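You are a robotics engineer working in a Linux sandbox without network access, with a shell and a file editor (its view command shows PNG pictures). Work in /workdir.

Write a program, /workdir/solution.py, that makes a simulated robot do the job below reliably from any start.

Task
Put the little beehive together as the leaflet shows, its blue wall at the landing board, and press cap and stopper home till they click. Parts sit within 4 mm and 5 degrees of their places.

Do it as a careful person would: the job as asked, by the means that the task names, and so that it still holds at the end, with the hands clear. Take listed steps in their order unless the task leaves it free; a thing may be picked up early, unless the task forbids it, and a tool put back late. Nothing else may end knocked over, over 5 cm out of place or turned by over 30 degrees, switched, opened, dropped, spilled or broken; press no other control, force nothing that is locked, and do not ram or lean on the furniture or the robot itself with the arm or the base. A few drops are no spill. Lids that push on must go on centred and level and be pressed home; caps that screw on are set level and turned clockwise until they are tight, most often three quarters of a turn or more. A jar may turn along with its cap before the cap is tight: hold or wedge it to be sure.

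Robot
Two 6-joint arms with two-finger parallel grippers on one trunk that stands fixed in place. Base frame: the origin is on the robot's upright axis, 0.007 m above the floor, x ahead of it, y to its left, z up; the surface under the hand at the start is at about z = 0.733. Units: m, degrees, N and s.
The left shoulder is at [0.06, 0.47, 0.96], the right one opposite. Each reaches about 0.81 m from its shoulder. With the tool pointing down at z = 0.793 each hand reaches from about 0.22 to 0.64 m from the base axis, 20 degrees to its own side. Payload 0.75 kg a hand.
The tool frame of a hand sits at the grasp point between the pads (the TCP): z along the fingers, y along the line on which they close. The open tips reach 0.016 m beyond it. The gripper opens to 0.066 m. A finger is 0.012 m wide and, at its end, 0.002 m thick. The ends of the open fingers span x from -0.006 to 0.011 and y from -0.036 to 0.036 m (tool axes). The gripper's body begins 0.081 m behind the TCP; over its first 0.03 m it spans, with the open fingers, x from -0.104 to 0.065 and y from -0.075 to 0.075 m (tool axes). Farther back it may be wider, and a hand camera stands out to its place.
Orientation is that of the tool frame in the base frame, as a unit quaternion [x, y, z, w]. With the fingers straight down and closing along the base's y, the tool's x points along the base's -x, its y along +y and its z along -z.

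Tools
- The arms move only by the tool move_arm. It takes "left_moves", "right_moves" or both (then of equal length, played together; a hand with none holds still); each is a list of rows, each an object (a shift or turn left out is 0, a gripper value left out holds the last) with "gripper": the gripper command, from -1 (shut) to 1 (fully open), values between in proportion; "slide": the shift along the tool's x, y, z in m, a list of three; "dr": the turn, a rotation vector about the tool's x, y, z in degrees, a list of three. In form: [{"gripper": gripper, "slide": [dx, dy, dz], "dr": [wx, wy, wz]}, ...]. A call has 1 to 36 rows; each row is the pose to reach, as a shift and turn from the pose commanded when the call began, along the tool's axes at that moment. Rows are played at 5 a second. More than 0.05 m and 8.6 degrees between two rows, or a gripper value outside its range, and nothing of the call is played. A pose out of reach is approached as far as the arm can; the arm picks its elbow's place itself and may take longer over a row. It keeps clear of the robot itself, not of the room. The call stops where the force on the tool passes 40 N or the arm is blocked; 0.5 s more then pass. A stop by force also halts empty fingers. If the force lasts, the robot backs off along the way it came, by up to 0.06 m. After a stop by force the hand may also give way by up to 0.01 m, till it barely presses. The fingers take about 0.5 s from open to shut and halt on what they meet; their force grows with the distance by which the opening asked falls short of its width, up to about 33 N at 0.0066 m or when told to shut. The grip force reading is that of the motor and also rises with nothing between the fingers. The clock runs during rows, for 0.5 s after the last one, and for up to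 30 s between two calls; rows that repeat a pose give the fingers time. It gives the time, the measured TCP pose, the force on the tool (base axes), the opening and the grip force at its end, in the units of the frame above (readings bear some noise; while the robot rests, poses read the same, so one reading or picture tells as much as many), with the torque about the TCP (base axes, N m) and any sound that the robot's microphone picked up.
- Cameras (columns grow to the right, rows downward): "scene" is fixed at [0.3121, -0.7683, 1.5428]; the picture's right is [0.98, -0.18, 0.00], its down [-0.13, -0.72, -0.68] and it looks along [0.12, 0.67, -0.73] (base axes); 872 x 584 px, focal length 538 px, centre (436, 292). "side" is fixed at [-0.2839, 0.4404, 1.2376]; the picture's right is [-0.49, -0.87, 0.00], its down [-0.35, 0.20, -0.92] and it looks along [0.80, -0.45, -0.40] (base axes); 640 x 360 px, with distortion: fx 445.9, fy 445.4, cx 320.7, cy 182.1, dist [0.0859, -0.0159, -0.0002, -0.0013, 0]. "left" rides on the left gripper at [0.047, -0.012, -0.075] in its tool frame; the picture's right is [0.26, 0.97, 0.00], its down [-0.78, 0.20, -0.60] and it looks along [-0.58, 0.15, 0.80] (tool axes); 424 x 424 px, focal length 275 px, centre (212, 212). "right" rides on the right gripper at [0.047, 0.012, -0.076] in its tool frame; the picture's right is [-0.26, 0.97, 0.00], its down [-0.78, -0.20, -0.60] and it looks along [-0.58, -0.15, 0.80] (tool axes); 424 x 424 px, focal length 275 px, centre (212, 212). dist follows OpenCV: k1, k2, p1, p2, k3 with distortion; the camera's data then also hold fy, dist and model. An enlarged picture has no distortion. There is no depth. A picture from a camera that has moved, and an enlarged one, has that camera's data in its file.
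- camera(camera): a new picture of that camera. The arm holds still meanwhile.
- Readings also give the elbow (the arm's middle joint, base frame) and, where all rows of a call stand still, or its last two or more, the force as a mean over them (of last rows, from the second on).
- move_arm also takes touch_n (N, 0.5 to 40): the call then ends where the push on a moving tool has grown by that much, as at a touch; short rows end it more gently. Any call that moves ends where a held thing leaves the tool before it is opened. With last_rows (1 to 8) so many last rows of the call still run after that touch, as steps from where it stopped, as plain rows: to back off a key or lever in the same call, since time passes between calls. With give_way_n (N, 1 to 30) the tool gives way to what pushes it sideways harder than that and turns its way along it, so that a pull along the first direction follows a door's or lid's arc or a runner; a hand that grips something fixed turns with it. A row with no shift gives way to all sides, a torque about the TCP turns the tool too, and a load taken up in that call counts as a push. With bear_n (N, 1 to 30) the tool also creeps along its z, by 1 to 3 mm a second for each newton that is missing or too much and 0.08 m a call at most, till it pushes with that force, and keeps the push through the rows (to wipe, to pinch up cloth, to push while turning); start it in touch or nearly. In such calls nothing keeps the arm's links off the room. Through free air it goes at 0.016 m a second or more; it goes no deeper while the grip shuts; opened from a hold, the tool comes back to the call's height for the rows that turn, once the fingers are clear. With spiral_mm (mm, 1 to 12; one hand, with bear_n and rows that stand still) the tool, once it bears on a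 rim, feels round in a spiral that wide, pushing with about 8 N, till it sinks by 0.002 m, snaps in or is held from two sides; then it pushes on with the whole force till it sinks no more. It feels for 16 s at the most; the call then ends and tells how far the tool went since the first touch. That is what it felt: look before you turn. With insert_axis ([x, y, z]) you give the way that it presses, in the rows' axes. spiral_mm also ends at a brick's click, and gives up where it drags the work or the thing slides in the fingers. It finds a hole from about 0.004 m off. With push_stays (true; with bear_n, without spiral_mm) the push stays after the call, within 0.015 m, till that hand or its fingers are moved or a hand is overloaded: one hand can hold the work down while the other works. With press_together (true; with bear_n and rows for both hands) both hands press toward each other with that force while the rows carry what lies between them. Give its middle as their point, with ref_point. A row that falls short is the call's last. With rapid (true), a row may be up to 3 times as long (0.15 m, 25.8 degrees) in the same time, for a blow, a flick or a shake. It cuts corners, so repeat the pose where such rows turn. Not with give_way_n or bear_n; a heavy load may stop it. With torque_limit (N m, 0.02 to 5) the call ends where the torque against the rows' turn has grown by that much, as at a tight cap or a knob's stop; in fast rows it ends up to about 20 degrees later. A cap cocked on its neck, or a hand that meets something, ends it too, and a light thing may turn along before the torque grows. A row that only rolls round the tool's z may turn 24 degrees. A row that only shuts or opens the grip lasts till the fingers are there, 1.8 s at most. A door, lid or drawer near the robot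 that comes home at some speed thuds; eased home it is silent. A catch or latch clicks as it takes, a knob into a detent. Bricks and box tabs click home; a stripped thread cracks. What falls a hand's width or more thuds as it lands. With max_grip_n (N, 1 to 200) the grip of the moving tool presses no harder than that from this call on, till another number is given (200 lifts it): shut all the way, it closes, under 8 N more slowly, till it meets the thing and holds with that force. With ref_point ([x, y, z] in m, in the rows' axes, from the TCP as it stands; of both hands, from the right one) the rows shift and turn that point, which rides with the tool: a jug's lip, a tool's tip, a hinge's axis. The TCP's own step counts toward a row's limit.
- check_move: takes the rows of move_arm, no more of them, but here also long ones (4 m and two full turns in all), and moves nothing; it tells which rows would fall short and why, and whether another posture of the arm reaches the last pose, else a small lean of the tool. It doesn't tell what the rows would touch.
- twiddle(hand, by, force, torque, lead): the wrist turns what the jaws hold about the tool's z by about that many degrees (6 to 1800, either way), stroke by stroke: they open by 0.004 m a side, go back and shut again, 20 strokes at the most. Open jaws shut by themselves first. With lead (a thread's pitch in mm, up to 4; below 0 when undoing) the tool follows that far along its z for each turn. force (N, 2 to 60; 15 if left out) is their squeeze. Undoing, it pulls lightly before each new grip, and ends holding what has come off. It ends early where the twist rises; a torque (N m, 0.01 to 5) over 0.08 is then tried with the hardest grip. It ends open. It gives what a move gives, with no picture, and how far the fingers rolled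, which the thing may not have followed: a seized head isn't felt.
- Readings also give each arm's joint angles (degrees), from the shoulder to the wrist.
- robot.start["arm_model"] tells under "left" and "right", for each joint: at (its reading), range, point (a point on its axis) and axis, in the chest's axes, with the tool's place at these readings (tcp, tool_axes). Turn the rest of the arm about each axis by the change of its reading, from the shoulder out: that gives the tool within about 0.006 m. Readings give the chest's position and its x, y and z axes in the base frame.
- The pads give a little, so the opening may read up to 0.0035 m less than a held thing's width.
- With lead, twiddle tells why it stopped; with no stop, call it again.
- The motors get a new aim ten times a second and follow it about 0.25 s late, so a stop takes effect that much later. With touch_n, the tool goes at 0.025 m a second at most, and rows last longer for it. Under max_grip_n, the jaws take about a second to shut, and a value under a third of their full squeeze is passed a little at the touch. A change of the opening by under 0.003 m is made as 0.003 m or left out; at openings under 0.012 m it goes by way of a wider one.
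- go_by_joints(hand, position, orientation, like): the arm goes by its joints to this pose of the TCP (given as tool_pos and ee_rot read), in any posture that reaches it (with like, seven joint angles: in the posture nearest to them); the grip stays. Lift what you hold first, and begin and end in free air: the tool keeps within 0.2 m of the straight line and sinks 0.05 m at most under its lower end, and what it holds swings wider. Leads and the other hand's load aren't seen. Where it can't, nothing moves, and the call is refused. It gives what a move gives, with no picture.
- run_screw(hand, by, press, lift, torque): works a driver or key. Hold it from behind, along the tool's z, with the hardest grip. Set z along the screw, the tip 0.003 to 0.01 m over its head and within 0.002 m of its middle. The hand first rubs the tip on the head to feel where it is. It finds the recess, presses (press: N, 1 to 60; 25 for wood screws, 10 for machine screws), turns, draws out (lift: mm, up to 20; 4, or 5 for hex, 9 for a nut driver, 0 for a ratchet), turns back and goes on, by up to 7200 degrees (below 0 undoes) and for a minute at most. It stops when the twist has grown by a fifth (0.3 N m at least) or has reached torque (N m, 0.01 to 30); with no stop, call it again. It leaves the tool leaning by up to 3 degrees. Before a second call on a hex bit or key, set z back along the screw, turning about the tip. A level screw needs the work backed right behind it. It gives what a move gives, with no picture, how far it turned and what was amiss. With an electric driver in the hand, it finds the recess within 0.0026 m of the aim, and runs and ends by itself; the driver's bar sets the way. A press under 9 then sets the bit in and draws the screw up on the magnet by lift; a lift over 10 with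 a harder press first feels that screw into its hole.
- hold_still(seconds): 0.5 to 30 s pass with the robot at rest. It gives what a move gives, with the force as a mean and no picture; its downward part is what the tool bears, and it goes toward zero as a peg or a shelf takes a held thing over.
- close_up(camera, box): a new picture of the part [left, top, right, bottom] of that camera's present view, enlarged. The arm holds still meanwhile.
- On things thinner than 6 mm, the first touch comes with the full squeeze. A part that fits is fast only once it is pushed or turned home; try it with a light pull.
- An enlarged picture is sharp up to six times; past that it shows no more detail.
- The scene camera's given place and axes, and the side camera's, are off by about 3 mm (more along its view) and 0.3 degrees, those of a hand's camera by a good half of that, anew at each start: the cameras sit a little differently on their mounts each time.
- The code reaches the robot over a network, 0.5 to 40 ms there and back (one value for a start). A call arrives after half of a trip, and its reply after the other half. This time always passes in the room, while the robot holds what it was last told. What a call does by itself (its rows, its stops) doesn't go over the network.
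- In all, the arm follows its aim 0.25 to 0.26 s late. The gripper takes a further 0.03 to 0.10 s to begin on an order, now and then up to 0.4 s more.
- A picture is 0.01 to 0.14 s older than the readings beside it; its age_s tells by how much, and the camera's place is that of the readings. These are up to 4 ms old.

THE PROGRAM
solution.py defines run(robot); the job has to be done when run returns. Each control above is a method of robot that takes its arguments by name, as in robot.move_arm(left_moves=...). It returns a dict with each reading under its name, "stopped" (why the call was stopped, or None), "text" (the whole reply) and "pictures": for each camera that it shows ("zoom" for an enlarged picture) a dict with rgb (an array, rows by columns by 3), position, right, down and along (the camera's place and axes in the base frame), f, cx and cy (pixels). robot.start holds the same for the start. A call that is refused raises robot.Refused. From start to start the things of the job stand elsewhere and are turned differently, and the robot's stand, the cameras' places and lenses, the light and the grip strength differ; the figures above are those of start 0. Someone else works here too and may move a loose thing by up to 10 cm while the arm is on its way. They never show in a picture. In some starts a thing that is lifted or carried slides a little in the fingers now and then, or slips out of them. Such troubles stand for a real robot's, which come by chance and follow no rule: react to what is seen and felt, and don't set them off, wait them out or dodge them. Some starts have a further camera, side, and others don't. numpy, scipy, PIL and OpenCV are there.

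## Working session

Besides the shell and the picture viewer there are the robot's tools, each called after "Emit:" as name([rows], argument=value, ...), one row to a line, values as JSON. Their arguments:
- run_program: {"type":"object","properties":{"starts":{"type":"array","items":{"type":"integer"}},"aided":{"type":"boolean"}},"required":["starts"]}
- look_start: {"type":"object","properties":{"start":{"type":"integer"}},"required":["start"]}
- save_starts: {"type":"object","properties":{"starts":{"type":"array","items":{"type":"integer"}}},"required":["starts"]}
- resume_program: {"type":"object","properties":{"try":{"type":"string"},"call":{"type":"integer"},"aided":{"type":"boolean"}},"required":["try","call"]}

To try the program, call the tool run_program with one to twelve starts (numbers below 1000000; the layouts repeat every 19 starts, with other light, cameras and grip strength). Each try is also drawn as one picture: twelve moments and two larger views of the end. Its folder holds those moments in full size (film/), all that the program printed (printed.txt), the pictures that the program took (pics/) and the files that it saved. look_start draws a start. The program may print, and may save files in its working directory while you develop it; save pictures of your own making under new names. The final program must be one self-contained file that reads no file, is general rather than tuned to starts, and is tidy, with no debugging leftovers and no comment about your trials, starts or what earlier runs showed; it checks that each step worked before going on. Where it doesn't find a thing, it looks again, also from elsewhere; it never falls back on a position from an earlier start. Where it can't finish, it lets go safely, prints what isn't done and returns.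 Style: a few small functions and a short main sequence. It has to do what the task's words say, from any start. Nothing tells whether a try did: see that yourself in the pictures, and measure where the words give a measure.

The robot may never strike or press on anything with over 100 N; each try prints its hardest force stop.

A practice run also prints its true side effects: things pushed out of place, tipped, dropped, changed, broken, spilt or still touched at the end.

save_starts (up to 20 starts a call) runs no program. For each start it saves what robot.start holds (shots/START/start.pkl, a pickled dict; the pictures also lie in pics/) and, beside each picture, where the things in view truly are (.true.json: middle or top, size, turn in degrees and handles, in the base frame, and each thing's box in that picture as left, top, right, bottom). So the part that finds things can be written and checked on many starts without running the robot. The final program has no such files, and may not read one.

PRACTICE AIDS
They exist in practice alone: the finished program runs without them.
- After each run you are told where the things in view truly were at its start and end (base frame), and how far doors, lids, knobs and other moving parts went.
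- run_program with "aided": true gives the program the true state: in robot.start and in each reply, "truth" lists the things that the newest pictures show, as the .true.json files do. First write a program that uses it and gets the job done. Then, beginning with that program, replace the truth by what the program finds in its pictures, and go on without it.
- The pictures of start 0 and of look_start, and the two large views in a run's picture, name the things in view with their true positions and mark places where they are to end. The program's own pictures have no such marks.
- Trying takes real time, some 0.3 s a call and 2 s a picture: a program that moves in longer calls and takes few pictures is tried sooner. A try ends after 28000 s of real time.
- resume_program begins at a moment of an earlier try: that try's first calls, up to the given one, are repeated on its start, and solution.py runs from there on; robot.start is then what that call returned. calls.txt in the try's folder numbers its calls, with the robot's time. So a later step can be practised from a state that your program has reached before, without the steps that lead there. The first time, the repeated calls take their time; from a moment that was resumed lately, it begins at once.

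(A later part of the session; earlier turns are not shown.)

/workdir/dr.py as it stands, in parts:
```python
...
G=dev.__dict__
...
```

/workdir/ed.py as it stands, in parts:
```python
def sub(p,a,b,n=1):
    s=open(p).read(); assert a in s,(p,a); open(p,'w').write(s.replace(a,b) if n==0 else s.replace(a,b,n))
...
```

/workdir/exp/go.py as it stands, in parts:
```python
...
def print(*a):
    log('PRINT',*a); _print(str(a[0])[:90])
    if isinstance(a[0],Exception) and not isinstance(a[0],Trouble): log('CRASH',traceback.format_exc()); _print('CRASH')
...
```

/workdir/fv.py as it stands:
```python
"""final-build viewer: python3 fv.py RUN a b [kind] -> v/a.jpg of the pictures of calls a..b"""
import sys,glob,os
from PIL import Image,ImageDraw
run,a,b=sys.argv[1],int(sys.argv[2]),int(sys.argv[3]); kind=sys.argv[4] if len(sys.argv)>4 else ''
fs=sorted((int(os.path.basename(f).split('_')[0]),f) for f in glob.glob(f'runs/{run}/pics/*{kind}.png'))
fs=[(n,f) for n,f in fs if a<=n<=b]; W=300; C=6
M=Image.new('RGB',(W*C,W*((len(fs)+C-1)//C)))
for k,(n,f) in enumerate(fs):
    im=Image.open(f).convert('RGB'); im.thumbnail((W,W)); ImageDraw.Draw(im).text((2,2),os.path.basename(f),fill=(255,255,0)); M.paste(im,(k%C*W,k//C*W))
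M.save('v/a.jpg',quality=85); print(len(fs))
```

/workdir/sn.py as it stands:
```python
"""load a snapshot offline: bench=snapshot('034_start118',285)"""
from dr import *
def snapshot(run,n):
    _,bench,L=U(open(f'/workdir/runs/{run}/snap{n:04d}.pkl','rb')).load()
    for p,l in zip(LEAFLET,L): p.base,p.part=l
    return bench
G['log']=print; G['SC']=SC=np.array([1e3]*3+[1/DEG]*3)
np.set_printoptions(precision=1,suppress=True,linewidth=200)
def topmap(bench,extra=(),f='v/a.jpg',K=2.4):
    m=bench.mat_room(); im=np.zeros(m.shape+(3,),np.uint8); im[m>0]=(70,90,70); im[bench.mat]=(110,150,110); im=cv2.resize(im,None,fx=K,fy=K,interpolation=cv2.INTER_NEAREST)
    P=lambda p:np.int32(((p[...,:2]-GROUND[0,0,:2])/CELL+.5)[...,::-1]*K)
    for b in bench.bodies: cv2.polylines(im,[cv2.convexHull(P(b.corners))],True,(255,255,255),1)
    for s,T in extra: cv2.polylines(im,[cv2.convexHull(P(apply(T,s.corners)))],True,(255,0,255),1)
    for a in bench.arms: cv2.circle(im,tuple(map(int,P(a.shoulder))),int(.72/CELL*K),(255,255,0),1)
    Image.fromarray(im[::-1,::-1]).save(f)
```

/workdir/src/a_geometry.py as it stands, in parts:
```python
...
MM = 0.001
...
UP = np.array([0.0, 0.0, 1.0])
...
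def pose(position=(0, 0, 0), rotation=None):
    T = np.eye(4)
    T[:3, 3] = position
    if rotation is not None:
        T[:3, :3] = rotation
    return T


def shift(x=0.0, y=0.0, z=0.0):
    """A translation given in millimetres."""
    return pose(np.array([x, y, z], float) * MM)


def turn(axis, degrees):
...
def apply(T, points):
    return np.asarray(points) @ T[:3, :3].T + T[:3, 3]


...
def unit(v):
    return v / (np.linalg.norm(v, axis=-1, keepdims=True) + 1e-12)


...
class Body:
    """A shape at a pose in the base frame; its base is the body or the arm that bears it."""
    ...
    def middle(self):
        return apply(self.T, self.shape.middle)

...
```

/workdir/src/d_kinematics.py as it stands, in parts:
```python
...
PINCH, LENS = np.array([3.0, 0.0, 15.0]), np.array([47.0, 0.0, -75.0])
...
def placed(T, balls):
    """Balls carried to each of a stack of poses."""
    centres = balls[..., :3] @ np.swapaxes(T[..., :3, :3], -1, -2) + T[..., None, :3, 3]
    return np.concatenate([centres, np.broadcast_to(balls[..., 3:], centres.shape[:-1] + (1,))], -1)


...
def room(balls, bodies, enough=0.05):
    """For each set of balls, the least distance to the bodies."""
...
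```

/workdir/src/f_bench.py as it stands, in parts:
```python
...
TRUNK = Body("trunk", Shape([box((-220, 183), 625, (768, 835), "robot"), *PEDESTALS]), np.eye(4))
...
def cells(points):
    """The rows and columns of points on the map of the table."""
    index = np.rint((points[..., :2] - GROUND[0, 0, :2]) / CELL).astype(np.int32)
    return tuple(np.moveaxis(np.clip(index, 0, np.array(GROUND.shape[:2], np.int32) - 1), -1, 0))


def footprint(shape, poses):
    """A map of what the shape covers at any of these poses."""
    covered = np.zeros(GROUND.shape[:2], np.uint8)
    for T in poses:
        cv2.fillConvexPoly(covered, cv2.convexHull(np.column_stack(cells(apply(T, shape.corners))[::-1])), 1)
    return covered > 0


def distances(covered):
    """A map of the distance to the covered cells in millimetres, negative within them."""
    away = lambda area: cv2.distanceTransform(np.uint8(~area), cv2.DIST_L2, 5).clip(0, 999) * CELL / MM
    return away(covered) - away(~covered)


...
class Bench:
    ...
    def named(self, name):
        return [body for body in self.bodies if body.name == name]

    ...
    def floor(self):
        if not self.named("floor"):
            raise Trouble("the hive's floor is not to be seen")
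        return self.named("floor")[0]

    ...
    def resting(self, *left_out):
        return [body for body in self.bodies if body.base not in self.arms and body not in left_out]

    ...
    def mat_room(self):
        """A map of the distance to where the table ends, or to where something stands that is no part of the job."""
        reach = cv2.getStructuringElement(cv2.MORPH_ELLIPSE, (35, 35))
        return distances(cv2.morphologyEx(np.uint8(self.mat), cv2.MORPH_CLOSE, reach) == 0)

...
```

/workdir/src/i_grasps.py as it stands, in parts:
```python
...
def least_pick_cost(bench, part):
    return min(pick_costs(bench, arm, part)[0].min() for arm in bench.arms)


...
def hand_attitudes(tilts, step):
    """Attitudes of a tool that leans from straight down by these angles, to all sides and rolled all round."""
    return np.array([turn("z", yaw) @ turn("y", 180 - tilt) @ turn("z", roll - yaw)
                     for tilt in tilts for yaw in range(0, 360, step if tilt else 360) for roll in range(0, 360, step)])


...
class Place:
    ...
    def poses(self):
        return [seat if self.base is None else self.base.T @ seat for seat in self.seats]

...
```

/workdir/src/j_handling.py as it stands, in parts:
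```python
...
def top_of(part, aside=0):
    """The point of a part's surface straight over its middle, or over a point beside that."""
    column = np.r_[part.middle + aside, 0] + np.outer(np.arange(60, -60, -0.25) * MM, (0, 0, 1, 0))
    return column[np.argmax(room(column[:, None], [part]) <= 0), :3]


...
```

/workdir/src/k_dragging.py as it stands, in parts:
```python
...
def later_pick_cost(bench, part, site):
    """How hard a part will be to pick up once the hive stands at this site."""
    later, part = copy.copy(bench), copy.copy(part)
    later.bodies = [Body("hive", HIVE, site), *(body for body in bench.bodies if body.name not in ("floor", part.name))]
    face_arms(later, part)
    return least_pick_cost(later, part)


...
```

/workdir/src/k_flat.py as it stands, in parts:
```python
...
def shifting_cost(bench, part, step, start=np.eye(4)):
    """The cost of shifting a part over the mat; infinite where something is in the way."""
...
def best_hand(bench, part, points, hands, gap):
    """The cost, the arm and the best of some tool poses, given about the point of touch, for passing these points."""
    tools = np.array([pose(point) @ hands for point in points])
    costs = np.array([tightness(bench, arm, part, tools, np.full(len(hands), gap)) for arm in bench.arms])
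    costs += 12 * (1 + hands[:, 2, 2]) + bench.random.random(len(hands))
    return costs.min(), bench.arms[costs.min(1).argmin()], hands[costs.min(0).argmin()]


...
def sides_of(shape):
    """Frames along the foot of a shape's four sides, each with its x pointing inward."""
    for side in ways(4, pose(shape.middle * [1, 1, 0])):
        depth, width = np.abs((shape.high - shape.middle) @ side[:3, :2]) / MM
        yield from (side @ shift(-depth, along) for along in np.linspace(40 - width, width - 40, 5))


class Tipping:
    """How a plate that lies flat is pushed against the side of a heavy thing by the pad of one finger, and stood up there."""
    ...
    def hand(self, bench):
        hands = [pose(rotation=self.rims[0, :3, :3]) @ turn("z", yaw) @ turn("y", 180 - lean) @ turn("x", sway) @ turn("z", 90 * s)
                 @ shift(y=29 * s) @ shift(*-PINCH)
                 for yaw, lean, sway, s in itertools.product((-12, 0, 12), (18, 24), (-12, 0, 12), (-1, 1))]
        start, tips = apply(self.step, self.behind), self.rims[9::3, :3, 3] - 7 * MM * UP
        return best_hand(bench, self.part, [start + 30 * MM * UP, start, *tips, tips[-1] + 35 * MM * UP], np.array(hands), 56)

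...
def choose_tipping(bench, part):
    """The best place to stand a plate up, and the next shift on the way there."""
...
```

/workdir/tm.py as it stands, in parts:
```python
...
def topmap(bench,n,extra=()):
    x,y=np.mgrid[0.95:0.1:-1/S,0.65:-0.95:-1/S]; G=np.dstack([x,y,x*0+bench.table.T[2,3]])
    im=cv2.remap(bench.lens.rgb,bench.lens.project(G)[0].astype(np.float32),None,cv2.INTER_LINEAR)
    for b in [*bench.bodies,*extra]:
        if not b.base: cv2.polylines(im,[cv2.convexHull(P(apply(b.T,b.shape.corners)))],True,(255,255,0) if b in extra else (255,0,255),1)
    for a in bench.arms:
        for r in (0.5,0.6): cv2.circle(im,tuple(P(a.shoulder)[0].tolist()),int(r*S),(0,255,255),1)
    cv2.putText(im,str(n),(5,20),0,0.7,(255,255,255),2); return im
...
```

View /workdir/v/a.jpg

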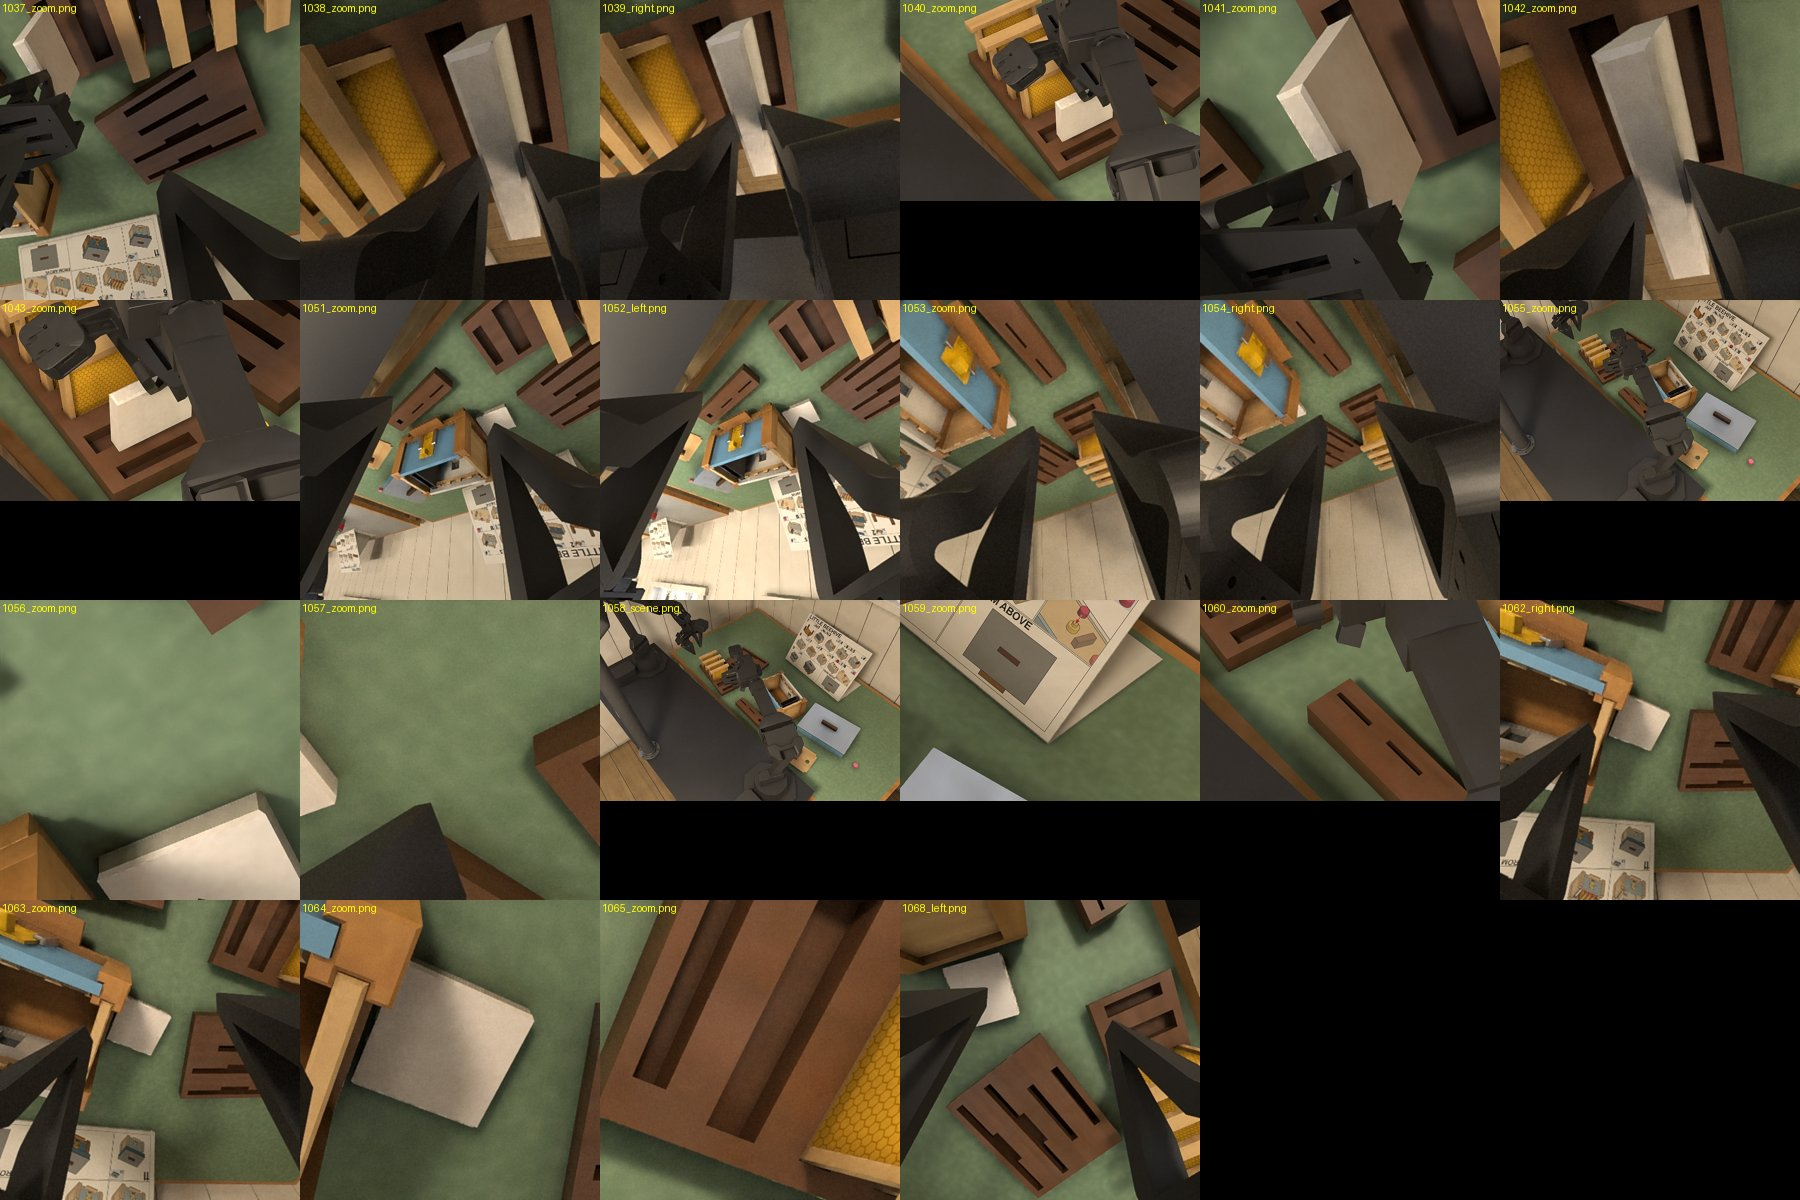

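```bash
cd /workdir && cat exp/flat.py exp/go.py; sed -n 1,200p exp/devkit.py; for r in runs/06[4-9]_start*; do echo $r $(grep -c . $r/log.txt 2>/dev/null) $(grep "SEATED feeder" $r/log.txt 2>/dev/null | cut -c1-12); done
```

```text
_print=print
def print(*a): log('PRINT',*a); _print(str(a[0])[:90])
_wrap('touch_top',lambda b,a,p,t,*r:(p.name,t[:,2])); _wrap('recover',lambda b:())
def grab(bench,part):
    if part not in bench.bodies: raise Trouble('lost')
    if part.base in bench.arms: return
    snap(bench,'GRAB'); bring_part(bench,part); confirm(bench,part,scale=3)
    picks={a:pick_costs(bench,a,part) for a in bench.arms}; arm=min(bench.arms,key=lambda a:picks[a][0].min()); c,l=picks[arm]
    if not np.isfinite(c.min()): bench.urgency*=2; raise Trouble('no grasp')
    bench.urgency=1
    park(bench,bench.other(arm)); take(bench,arm,part,c.argmin(),l[c.argmin()])
def tries(bench,f,*a):
    for k in range(3):
        try:
            if k: recover(bench)
            f(bench,*a); return True
        except (Trouble,bench.robot.Refused) as e: print(e)
def drop(bench,part,rng):
    arm=part.base; taken=np.any([footprint(b.shape,[b.T]) for b in bench.resting()],0); free=np.minimum(distances(taken),bench.mat_room()-10)
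    P=GROUND[(free>45)&(GROUND[...,0]>.27)]; P=P[rng.permutation(len(P))[:3000]]
    S=np.array([pose(p)@bench.table.T@shift(z=60)@turn('z',rng.uniform(0,360))@turn('x',rng.uniform(20,35)) for p in P])
    tools=S@turn('y',180)@shift(z=-part.shape.radius*1400)
    q=backward(arm.shoulder,tools); c=strain(q)-np.minimum(free[cells(P)],80)/8+rng.random(len(P))*2; k=np.argsort(c)[:60]; k=k[clearance(bench,arm,q[k])>.015][0]
    travel(bench,arm,tools[k]); arm.held=None; arm.grip(50); bench.lose(part); arm.glide(shift(z=30)@arm.T); park(bench,arm); take_stock(bench)
def run(robot):
    bench=begin(robot); survey(bench); rng=np.random.default_rng(int(abs(robot.start['left_tool_pos'][0])*1e4))
    part=min(bench.named(['end wall','end wall','slab'][rng.integers(3)]),key=lambda b:b.middle[0])
    try:
        for n in range(3):
            if 0:
                print('FILLED %s'%tries(bench,fill,[p for p in LEAFLET if p.name=='end wall'][0])); break
            if not tries(bench,grab,part): break
            print('HELD %d %s'%(n,part.name))
            if n<2: drop(bench,part,rng)
    except Exception: log('CRASH',traceback.format_exc()); snap(bench,'crash'); raise
_send=Arm.send; _haul=Arm.haul; CH=[0]; IMS=[]
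def send(s,aims,gap=None):
    if not CH[0] or len(aims)<18: return _send(s,aims,gap)
    out=[]; IMS.append([])
    for k in range(0,len(aims),5):
        _send(s,aims[k:k+5]); r=PX.camera(camera=s.side); tip=apply(s.T,PINCH*MM); IMS[-1].append(cv2.resize(r['pictures'][s.side]['rgb'],(200,200),interpolation=cv2.INTER_AREA))
        out.append('%s %s'%([x['tilt'] for x in r['truth'] if x['name'] in('end wall','sugar slab') and np.linalg.norm(x['centre']-tip)<.12 and x['tilt']],[round(x['centre'][2]*1e3) for x in r['truth'] if x['name'] in('end wall','sugar slab') and np.linalg.norm(x['centre']-tip)<.12 and x['tilt']]))
    log('VAR',*out); pickle.dump([np.hstack(i) for i in IMS],open('ims.pkl','wb'))
def haul(*a,**k):
    CH[0]='step' in k
    try: return _haul(*a,**k)
    finally: CH[0]=0
#Arm.send=send; Arm.haul=haul
RES=None
UPTO=17
_run,_Bench,_fill,_survey=run,Bench,fill,survey
_wrap('set_aside',lambda b,p,*s:(p.name,)); _wrap('recover',lambda b:()); _wrap('touch_top',lambda b,a,p,t,*r:(p.name,t[:,2]))
_print=print
def print(*a):
    log('PRINT',*a); _print(str(a[0])[:90])
    if isinstance(a[0],Exception) and not isinstance(a[0],Trouble): log('CRASH',traceback.format_exc()); _print('CRASH')
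def fill(bench,place):
    if place.part: return
    snap(bench,f'FILL {LEAFLET.index(place)} {place.name}'); _fill(bench,place)
def run(robot):
    bench=begin(robot,RES)
    try:
        if RES or persist(bench,survey):
            for place in LEAFLET[:UPTO]:
                if not persist(bench,fill,place): break
        snap(bench,'TIDY')
        for step in (empty_hands,put_rack_back,stand_back): persist(bench,step)
        snap(bench,'END')
        print('missing %s'%[p.name for p in LEAFLET if not p.part][:3])
    except Exception: log('CRASH',traceback.format_exc()); snap(bench,'crash'); raise
import pickle,time,os,sys,traceback
np.set_printoptions(precision=1,suppress=True,linewidth=220)
SC=np.array([1e3]*3+[1/DEG]*3)
_T0=time.time()
def log(*a):
    with open('log.txt','a') as f: __import__('builtins').print(f'[{PX.n if PX else 0} {time.time()-_T0:.0f}]',*a,file=f)
PX=None
class Proxy:
    def __init__(s,r,n=0): s.r=r; s.start=r.start; s.Refused=r.Refused; s.n=n; s.last=r.start
    def __getattr__(s,k):
        if k.startswith('__'): raise AttributeError(k)
        def f(**kw):
            s.n+=1; o=getattr(s.r,k)(**kw)
            if 'clock' in o: s.last=o
            extra=[l for l in o['text'].split('\n') if l and 'joints allow' not in l and not l.startswith(('clock','left_','right_','chest','stops so far'))]
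            if extra and (k not in('camera','close_up') or 'heard' in o['text']): log(k,extra)
            return o
        return f
NAMES={'hive floor':'floor','blue front wall':'blue wall','white back wall':'white wall','end wall':'end wall','yellow entrance slide':'yellow slide','green vent slide':'green slide','comb frame':'frame','black feeder':'feeder','sugar slab':'slab','crown board':'crown board','queen cage':'cage','hive roof':'roof'}
def from_truth(bench,TT):
    B=[]
    for t in TT:
        n=NAMES[t['name']]; S=SHAPES[n]
        B.append(Body(n,S,pose(t['centre'])@turn('z',t['yaw'])@turn('x',-90 if t['tilt']==90 else t['tilt'])@pose(-S.middle)))
    g=lambda n:[b for b in B if b.name==n][0]
    wr=Body('wall rack',SHAPES['wall rack'],g('blue wall').T@shift(z=-6)); fr=Body('frame rack',SHAPES['frame rack'],g('slab').T@shift(z=-6))
    bench.table.T=shift(z=g('floor').T[2,3]/MM)
    for b in B:
        if 'wall' in b.name: b.base=wr
        if b.name in('frame','slab','feeder') and b.T[2,3]>bench.table.T[2,3]+0.003: b.base=fr
    bench.bodies=B+[wr,fr]
def overlay(view,bodies,others=(),k=1,spacing=4):
    im=cv2.resize(view.rgb,None,fx=k,fy=k,interpolation=cv2.INTER_CUBIC)
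    px=visible_edges(view,bodies,others,spacing)[1]
    for p in (px+0.5)*k-0.5: cv2.circle(im,(int(p[0]*16),int(p[1]*16)),8,(255,0,255),-1,cv2.LINE_AA,4)
    return im
_shoot,_look=Bench.shoot,Bench.look
SHOTS=[]
def shoot_(s,*a,**k):
    v=_shoot(s,*a,**k); SHOTS.append(v); return v
def slim(v): return dict(rgb=cv2.imencode('.png',v.rgb)[1],T=v.T,f=v.f,c=v.centre,cast=v.cast)
def look_(s,part,*a,**k):
    SHOTS.clear(); b4={o:o.T for o in s.arms}; P={b:b.T for b in s.bodies}; t=time.process_time()
    sup=_look(s,part,*a,**k)
    log('look',part.name,'%.2f/%d'%sup[part],'moved',offset(P[part],part.T)*SC,*[f'{o.side} {offset(b4[o],o.T)*SC}' for o in s.arms if np.abs(offset(b4[o],o.T)*SC).max()>0.5],len(SHOTS),'views','all %.2f'%(sum(a*n for a,n in sup.values())/max(1,sum(n for a,n in sup.values()))),'cpu %.1f'%(time.process_time()-t))
    rb=[b for arm in s.arms for b in arm.bodies()]
    pickle.dump(dict(views=[slim(v) for v in SHOTS],bodies=[(b.name,b.T,P[b]) for b in s.bodies],part=s.bodies.index(part),robot=[(b.name,b.T) for b in rb],truth=PX.last.get('truth')),open(f'look{PX.n:04d}.pkl','wb'))
    return sup
Bench.shoot,Bench.look=shoot_,look_
_settle=Arm.settle
def settle_(s,T,*a,**k):
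    n=PX.n; r=_settle(s,T,*a,**k); log('settle',s.side,PX.n-n,'calls miss %.2f'%r,offset(s.T,T)*SC); return r
Arm.settle=settle_
class _P(pickle.Pickler):
    def persistent_id(s,o):
        if isinstance(o,Proxy): return 'robot'
        if isinstance(o,Shape): return next((k for k,v in {**SHAPES,'TABLE':TABLE}.items() if v is o))
        if isinstance(o,type) and globals().get(o.__name__) is o: return 'class '+o.__name__
class _U(pickle.Unpickler):
    def persistent_load(s,k): return PX if k=='robot' else globals()[k[6:]] if k.startswith('class ') else {**SHAPES,'TABLE':TABLE}[k]
def snap(bench,tag=''):
    log('SNAP',tag,'call',PX.n,'clock',PX.last['clock']); _P(open(f'snap{PX.n:04d}.pkl','wb')).dump((PX.n,bench,[(p.base,p.part) for p in LEAFLET]))
def begin(robot,resume=None):
    global PX
    PX=Proxy(robot)
    if resume:
        PX.n,bench,L=_U(open(resume,'rb')).load()
        for p,l in zip(LEAFLET,L): p.base,p.part=l
        return bench
    return Bench(PX)
def state(arm,tag,T=None): log(tag,arm.side,'gap %.1f'%arm.gap,'F',arm.force,'grip',PX.last[arm.side+'_grasp_force'],'' if T is None else offset(arm.T,T)*SC)
_find=Search.go_on
def find(s,owner,view):
    t=time.process_time(); m=_find(s,owner,view); b=s.body
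    log('find',b.name,owner.side,m,'%.2f'%s.merit,b.middle*1e3,'%.0f'%heading(b.T),'tilt %.0f'%(np.arccos(np.clip(b.T[2,2],-1,1))/DEG),'cpu %.1f'%(time.process_time()-t)); return m
Search.go_on=find
_glance=Bench.glance
def dump(s,P=None,part=0):
    rb=[b for arm in s.arms for b in arm.bodies()]
    pickle.dump(dict(views=[slim(v) for v in SHOTS],bodies=[(b.name,b.T,(P or {}).get(b,b.T)) for b in s.bodies],part=part,robot=[(b.name,b.T) for b in rb],truth=PX.last.get('truth')),open(f'look{PX.n:04d}.pkl','wb'))
def glance_(s,o):
    SHOTS.clear(); b4=getattr(o,'T',None); v=_glance(s,o)
    log('glance',o.side,'' if b4 is None else offset(b4,o.T)*SC); dump(s); return v
Bench.glance=glance_
def _wrap(name,fmt):
    f=globals()[name]
    def g(*a,**k):
        log(name.upper(),*fmt(*a,**k)); return f(*a,**k)
    globals()[name]=g
def _gd(G): return f'at {apply(G,PINCH*MM)*1e3} z {G[:3,2]} y {G[:3,1]}'
_wrap('pinch',lambda b,arm,part,k,lean=0:(arm.side,part.name,'lean %d'%lean,_gd(G:=grasps_of(part.name).askew(lean)[k]),grasps_of(part.name).spans(lean)[k],'q',backward(arm.shoulder,part.T@G)/DEG))
_wrap('seize',lambda arm,part,at:(arm.side,'gap %.1f'%arm.gap))
_wrap('set_in',lambda b,arm,pl:(arm.side,pl.name,_gd(arm.hold)))
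def lay_truth(bench):
    from_truth(bench,PX.start['truth']); F=pickle.load(open('/workdir/v/floors.pkl','rb')); n=min(F,key=lambda k:np.linalg.norm(F[k]-bench.named('floor')[0].middle))
    for k,T in pickle.load(open('/workdir/v/lay.pkl','rb'))[n].items(): bench.bodies.append(Body(k,SHAPES[k],T))
_follow=Arm.follow
def follow_(s,postures,gap=None,free=True):
    d=dict(side=s.side,q0=s.q.copy(),aim0=s.aim,postures=np.array(postures),bands=s.friction.bands.copy(),free=free,held=s.held and s.held.name,sh=s.shoulder)
    r=_follow(s,postures,gap,free)
    d.update(n=PX.n,q1=s.q.copy(),aim=s.aim,ja=PX.last.get(s.side+'_joint angles'),F=s.force)
    with open('follow.pkl','ab') as f: pickle.dump(d,f)
    return r
Arm.follow=follow_
runs/064_start185
runs/064_start186
runs/064_start187
runs/064_start188
runs/064_start189
runs/064_start190
runs/064_start191
runs/065_start185
runs/065_start192
runs/065_start193
runs/065_start194
runs/065_start195
runs/065_start196
runs/065_start197
runs/066_start185 157
runs/066_start192 108
runs/066_start195 118
runs/066_start198 145
runs/066_start199 107
runs/066_start200 113
runs/066_start201 124
runs/067_start1
runs/068_start198 676 [1038 1107]
runs/069_start185 692 [1104 1627]
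runs/069_start192 553 [739 1071]
runs/069_start195 649 [852 1170]
runs/069_start199 594 [839 1188]
runs/069_start200 579 [833 1086]
runs/069_start201 750 [1108 1687]
```

```bash
cd /workdir && export OMP_NUM_THREADS=1 OPENBLAS_NUM_THREADS=1 && cat > sl.py <<'E'
"""offline: flat slab at random spots, ideal actions. python3 sl.py RUN:call ..."""
from sn import *
import time
G['log']=lambda *a:None
def fake_draw(bench,part,steps):
    hands = hand_attitudes(range(0, 51, 10), 20) @ shift(*-PINCH)
    for step in steps:
        course = unit(step[:3, 3]); rim = 1 / np.abs(course @ part.T[:3, :3] / (part.shape.high - part.shape.middle)).max()
        for aside in np.outer((0, 0.5 * rim, 0.85 * rim), course):
            top = top_of(part, aside)
            if np.isfinite(best_hand(bench, part, (top + 30 * MM * UP, top, apply(step, top)), hands, 0)[0]):
                part.T=step@part.T; return True
def spots_for(b,p,rng,n):
    taken=np.any([footprint(x.shape,[x.T]) for x in b.resting(p)],0); free=np.minimum(distances(taken),b.mat_room()-10)
    a,c=b.named('frame rack')[0].T[:3,3],b.floor.middle; out=[]
    while len(out)<n:
        q=a+(c-a)*rng.uniform(-.1,1.1)+rng.normal(0,.07,3)*[1,1,0]; q[2]=b.table.T[2,3]
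        T=pose(q)@turn('z',rng.uniform(0,360))@shift(z=7.6)@turn('y',90)@pose(-p.shape.middle)
        if free[cells(apply(T,p.shape.corners))].min()>1 and free[cells(q)]>38: out.append(T)
    return out
if __name__=='__main__':
  for a in sys.argv[1:]:
    run,n=a.split(':'); b=snapshot(run,int(n)); p=b.named('slab')[0]; p.base=None; rng=np.random.default_rng(1)
    for T in spots_for(b,p,rng,3):
        p.T=T; t=time.process_time(); out=[]; at=p.middle[:2]*1e3
        for k in range(5):
            plan,step=choose_tipping(b,p)
            if not plan: out.append('NOPLAN'); break
            if not plan.far: p.T=plan.poses[-1]; out.append('tipped at %s, pick %.1f'%(plan.stop.name,least_pick_cost(b,p))); break
            if not fake_draw(b,p,[step]): out.append('NOHAND'); break
            out.append('draw %.0f'%(np.linalg.norm(step[:3,3])*1e3))
        print(run,at,out,'cpu %.0f'%(time.process_time()-t),flush=True)
E
(timeout 550 python3 sl.py 068_start198:1038 069_start185:1104 069_start192:739 > /tmp/o1 2>&1 & timeout 550 python3 sl.py 069_start195:852 069_start199:839 069_start200:833 069_start201:1108 > /tmp/o2 2>&1; wait); cat /tmp/o1 /tmp/o2
```

```text
068_start198 [486.7 -15.5] ['NOPLAN'] cpu 2
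068_start198 [622.7  -7.6] ['NOPLAN'] cpu 3
068_start198 [ 681.8 -273.5] ['NOPLAN'] cpu 3
069_start185 [ 514.2 -116.8] ['NOPLAN'] cpu 2
069_start185 [ 660.6 -203.2] ['NOPLAN'] cpu 2
069_start185 [ 536.6 -105.7] ['NOPLAN'] cpu 2
069_start192 [ 409.4 -221.2] ['NOPLAN'] cpu 3
069_start192 [ 394.8 -269.2] ['NOPLAN'] cpu 3
069_start192 [ 416.1 -177.6] ['NOPLAN'] cpu 3
069_start195 [451.3  15. ] ['draw 315', 'tipped at wall rack, pick 0.0'] cpu 6
069_start195 [579.4  45.6] ['NOHAND'] cpu 4
069_start195 [ 622.1 -172.9] ['NOPLAN'] cpu 4
069_start199 [ 516.7 -144.5] ['draw 110', 'tipped at wall rack, pick 0.2'] cpu 6
069_start199 [ 455.2 -155.7] ['draw 122', 'tipped at wall rack, pick 0.2'] cpu 6
069_start199 [ 467.7 -209.8] ['draw 170', 'tipped at wall rack, pick 0.4'] cpu 5
069_start200 [ 700.2 -191.7] ['NOPLAN'] cpu 3
069_start200 [468.  -68.6] ['NOPLAN'] cpu 2
069_start200 [482.2 -70.7] ['NOPLAN'] cpu 2
069_start201 [ 390.8 -133. ] ['NOPLAN'] cpu 3
069_start201 [ 547.  -239.6] ['draw 29', 'tipped at wall rack, pick 0.1'] cpu 5
069_start201 [ 455.1 -130.2] ['NOPLAN'] cpu 3
```

```bash
cd /workdir && export OMP_NUM_THREADS=1 OPENBLAS_NUM_THREADS=1 && cat > /tmp/e.py <<'E'
from sl import *
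ims=[]
for a in sys.argv[1:]:
    run,n=a.split(':'); b=snapshot(run,int(n)); p=b.named('slab')[0]; p.base=None; rng=np.random.default_rng(1)
    p.T=spots_for(b,p,rng,1)[0]; print(run,p.middle*1e3); ex=[]
    for stop in b.resting():
        if stop.name.endswith(('rack','roof')):
            o=[]
            for side in sides_of(stop.shape):
                pl=Tipping(p,stop,side)
                r=room(placed(pl.poses[3::3], p.shape.balls), [TRUNK, *b.resting(p, stop)]).min() < 3 * MM
                if r: o.append('R'); continue
                h=pl.hand(b)[0]
                if not np.isfinite(h): o.append('H'); continue
                k=later_pick_cost(b,Body(p.name,p.shape,pl.poses[-1]),b.floor.T)
                o.append('%.0f/%.0f/%.0f'%(h,k,shifting_cost(b,p,pl.step))); ex.append((p.shape,pl.step@p.T))
            print('  ',stop.name,*o)
    topmap(b,ex,'v/t.jpg',K=1.6); ims.append(np.array(Image.open('v/t.jpg')))
Image.fromarray(np.vstack([np.hstack(ims[:2]),np.hstack(ims[2:])])).save('v/a.jpg')
E
PYTHONPATH=$PYTHONPATH:/workdir timeout 550 python3 /tmp/e.py 068_start198:1038 069_start185:1104 069_start192:739 069_start200:833
```

```text
068_start198 [486.7 -15.5 750.2]
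   roof H H H H H H H H H H R R R R H R R R R R
   wall rack 4/0/inf 4/0/inf 4/0/inf 4/0/inf 4/0/inf R R R R R H H H H H H H H H H
   frame rack H H H H H H H H H H R R R R R R R R R H
069_start185 [ 514.2 -116.8  744.6]
   roof H H H H H H H H H H R R R H H R R R R R
   wall rack R R R H H H H H H H H H H H H H H H H H
   frame rack H H H H H 4/0/inf H H H H R R R R R H H H R R
069_start192 [ 409.4 -221.2  742.9]
   wall rack 4/0/inf 4/0/inf 5/0/inf 7/0/inf H R R R R R H H R R R H H H H H
   roof H H 6/0/inf 5/0/inf 5/0/inf H H H H H H H H H H R R R R R
   frame rack H H H H H H H H H H 4/0/inf H H H H H R R R R
069_start200 [ 700.2 -191.7  743.6]
   roof H H H 5/0/inf 5/0/inf H H H H H R R R R H R R R R R
   wall rack 4/0/inf 4/0/inf 5/0/inf 5/0/inf 5/0/inf R R R R R H H H H H H H H H H
   frame rack H H H H H H H H H H R H H R R H R R R R
```

View /workdir/v/a.jpg

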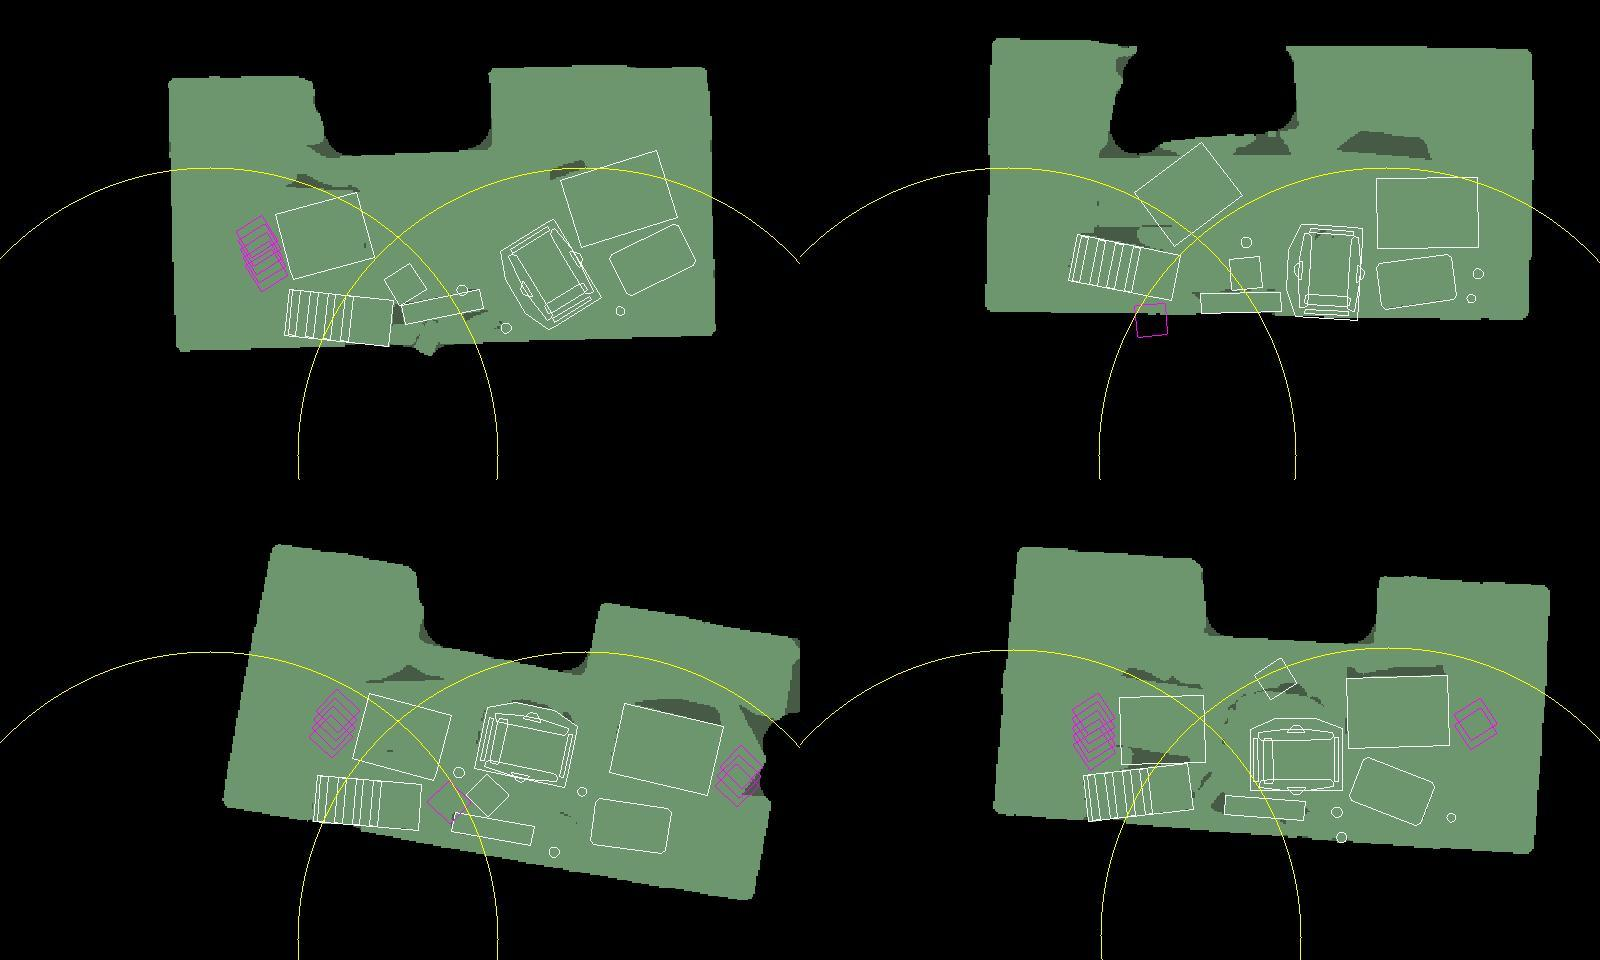

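```bash
cd /workdir && export OMP_NUM_THREADS=1 OPENBLAS_NUM_THREADS=1 && cat ed.py | head -20 && python3 - <<'E'
from ed import *
F_='src/k_flat.py'
sub(F_,'''        hands = [pose(rotation=self.rims[0, :3, :3]) @ turn("z", yaw) @ turn("y", 180 - lean) @ turn("x", sway) @ turn("z", 90 * s)
                 @ shift(y=29 * s) @ shift(*-PINCH)
                 for yaw, lean, sway, s in itertools.product((-12, 0, 12), (18, 24), (-12, 0, 12), (-1, 1))]
''','''        hands = [pose(rotation=self.rims[0, :3, :3]) @ turn("z", yaw) @ turn("y", 180 - lean) @ shift(z=-abs(sway) / 16)
                 @ turn("x", sway) @ turn("z", 90 * s) @ shift(y=29 * s) @ shift(*-PINCH)
                 for yaw, lean, sway, s in itertools.product((-12, 0, 12), (18, 24, 30, 36), range(-48, 49, 12), (-1, 1))]
''')
E
(timeout 550 python3 sl.py 068_start198:1038 069_start185:1104 069_start192:739 > /tmp/o1 2>&1 & timeout 550 python3 sl.py 069_start195:852 069_start199:839 069_start200:833 069_start201:1108 > /tmp/o2 2>&1; wait); cat /tmp/o1 /tmp/o2
```

```text
def sub(p,a,b,n=1):
    s=open(p).read(); assert a in s,(p,a); open(p,'w').write(s.replace(a,b) if n==0 else s.replace(a,b,n))
def cut(p,a,b,new):
    s=open(p).read(); i=s.index(a); j=s.index(b,i) if b else len(s); open(p,'w').write(s[:i]+new+s[j:])
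A,B,C,D,E,F,G,H,I,J,K,L=['src/%s.py'%n for n in 'a_geometry b_parts c_vision d_kinematics e_arm f_bench g_ways h_finding i_grasps j_handling k_dragging l_main'.split()]
068_start198 [486.7 -15.5] ['draw 127', 'tipped at wall rack, pick 1.0'] cpu 5
068_start198 [622.7  -7.6] ['draw 36', 'tipped at wall rack, pick 1.0'] cpu 5
068_start198 [ 681.8 -273.5] ['NOHAND'] cpu 3
069_start185 [ 514.2 -116.8] ['NOPLAN'] cpu 2
069_start185 [ 660.6 -203.2] ['NOHAND'] cpu 3
069_start185 [ 536.6 -105.7] ['NOPLAN'] cpu 2
069_start192 [ 409.4 -221.2] ['NOPLAN'] cpu 3
069_start192 [ 394.8 -269.2] ['NOPLAN'] cpu 3
069_start192 [ 416.1 -177.6] ['NOPLAN'] cpu 3
069_start195 [451.3  15. ] ['draw 315', 'tipped at wall rack, pick 0.0'] cpu 7
069_start195 [579.4  45.6] ['NOHAND'] cpu 3
069_start195 [ 622.1 -172.9] ['draw 174', 'tipped at roof, pick 0.0'] cpu 7
069_start199 [ 516.7 -144.5] ['draw 110', 'tipped at wall rack, pick 0.2'] cpu 6
069_start199 [ 455.2 -155.7] ['draw 122', 'tipped at wall rack, pick 0.2'] cpu 7
069_start199 [ 467.7 -209.8] ['draw 170', 'tipped at wall rack, pick 0.4'] cpu 6
069_start200 [ 700.2 -191.7] ['NOPLAN'] cpu 4
069_start200 [468.  -68.6] ['NOPLAN'] cpu 3
069_start200 [482.2 -70.7] ['NOPLAN'] cpu 3
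069_start201 [ 390.8 -133. ] ['NOPLAN'] cpu 3
069_start201 [ 547.  -239.6] ['draw 42', 'tipped at wall rack, pick 0.2'] cpu 6
069_start201 [ 455.1 -130.2] ['NOPLAN'] cpu 3
```

```bash
cd /workdir && grep -h "left the tool\|shifted\|fallen" runs/06[2-9]_start*/printed.txt runs/070*/printed.txt 2>/dev/null | cut -c1-70 | sort | uniq -c; for r in runs/06[89]_start*; do grep -B3 "PRINT.*\(shifted\|left the\)" $r/log.txt | cut -c1-170; done; python3 fv.py 070_start206 1005 1036
```

```text
      1 stopped in row 19 (right hand): the held thing left the tool; the comm
      1 stopped in row 20 (right hand): the held thing left the tool; the comm
      1 stopped in row 4 (right hand): the held thing left the tool; the comma
      1 stopped in row 6 (left hand): the held thing left the tool; the comman
      1 stopped in row 7 (left hand): the held thing left the tool; the comman
      1 stopped in row 8 (right hand): the held thing left the tool; the comma
      1 the blue wall has shifted in the fingers
      1 the crown board has shifted in the fingers
      3 the feeder has shifted in the fingers
      3 the frame has shifted in the fingers
      1 the yellow slide has shifted in the fingers
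[97 101] SEIZE right gap 13.0
[102 104] look crown board 0.51/756 moved [ 0.1  0.3  0.2  0.1 -0.   0. ] 4 views all 0.51 cpu 0.4
[103 106] move_arm ['stopped in row 4 (right hand): the held thing left the tool; the commanded pose is now the measured one']
[103 106] PRINT stopped in row 4 (right hand): the held thing left the tool; the commanded pose is now the measured one
--
[374 384] settle left 4 calls miss 1.92 [ 1.4 -0.   2.4 -0.1 -0.3  0.3]
[376 389] SEIZE left gap 9.2
[377 392] move_arm ['stopped in row 6 (left hand): the held thing left the tool; the commanded pose is now the measured one']
[377 392] PRINT stopped in row 6 (left hand): the held thing left the tool; the commanded pose is now the measured one
--
[979 1045] look frame rack 0.55/1486 moved [-0.3  0.   0.1  0.   0.  -0. ] right [ 0.2 -0.1 -0.6 -0.   0.  -0.1] 4 views all 0.46 cpu 0.6
[982 1048] look feeder 0.45/790 moved [ -0.7 -15.    0.9 -11.1   1.   -0.2] 3 views all 0.50 cpu 0.4
[985 1051] look feeder 0.45/578 moved [-0.2  0.2 -0.6  0.3  0.3 -0.3] right [-0.2  0.2  1.3  0.2 -0.1 -0. ] 3 views all 0.52 cpu 1.4
[985 1051] PRINT the feeder has shifted in the fingers
[607 931] PINCH right blue wall lean 0 at [ 0.  0. 95.] z [ 0.  0. -1.] y [0. 1. 0.] 10.0 q [  60.8   34.1   82.8  -70.    57.3 -129.2]
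[613 942] look blue wall 0.47/1279 moved [13.1  8.1  0.8  2.5 -4.6  5.9] left [-0.8 -0.1 -0.2 -0.2  0.1 -0.1] right [-0.2 -0.5 -0.3 -0.1  0.   0.1] 5 views all 0.44 cpu 1
[616 947] look blue wall 0.47/593 moved [-0.1 -0.2 -0.1 -0.1 -0.  -0. ] 3 views all 0.45 cpu 1.9
[616 947] PRINT the blue wall has shifted in the fingers
[983 1365] look frame rack 0.41/1030 moved [-0.   0.3 -0.   0.   0.  -0.1] 4 views all 0.36 cpu 0.5
[986 1367] look frame 0.50/620 moved [ -0.3   0.2 -12.6   0.4  -0.    0.2] 3 views all 0.49 cpu 0.4
[989 1370] look frame 0.50/356 moved [ 0.3  0.1 -0.   0.2 -0.  -0. ] 3 views all 0.44 cpu 1.0
[989 1370] PRINT the frame has shifted in the fingers
[754 1064] PINCH right feeder lean 0 at [ 0. 17. 78.] z [ 0.  0. -1.] y [-1.  0.  0.] 24.0 q [35.5 29.4 66.  15.4 83.  93.5]
[761 1077] look feeder 0.45/1050 moved [-8.8 13.1  1.2  9.2  5.1  0.5] 5 views all 0.42 cpu 0.7
[764 1081] look feeder 0.50/503 moved [-0.1  0.1  0.1  0.1  0.1  0. ] 3 views all 0.44 cpu 1.5
[764 1081] PRINT the feeder has shifted in the fingers
[611 986] look blue wall 0.39/438 moved [ 0.9 -0.1  0.4  0.1 -0.7 -0.1] 2 views all 0.32 cpu 0.3
[611 986] SET_IN right blue wall at [ 1.2 -0.  94.2] z [-0.7 -0.  -0.7] y [-0.  1. -0.]
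[612 989] move_arm ['stopped in row 8 (right hand): the held thing left the tool; the commanded pose is now the measured one']
[612 989] PRINT stopped in row 8 (right hand): the held thing left the tool; the commanded pose is now the measured one
--
[1521 2202] SEIZE right gap 13.6
[1526 2213] look crown board 0.24/528 moved [-0.6  0.5  3.9  5.4  9.4 -2.3] 3 views all 0.15 cpu 0.5
[1529 2217] look crown board 0.43/304 moved [-5.3  2.  -1.8  4.7 14.9  0.2] 3 views all 0.20 cpu 1.6
[1529 2217] PRINT the crown board has shifted in the fingers
21
```

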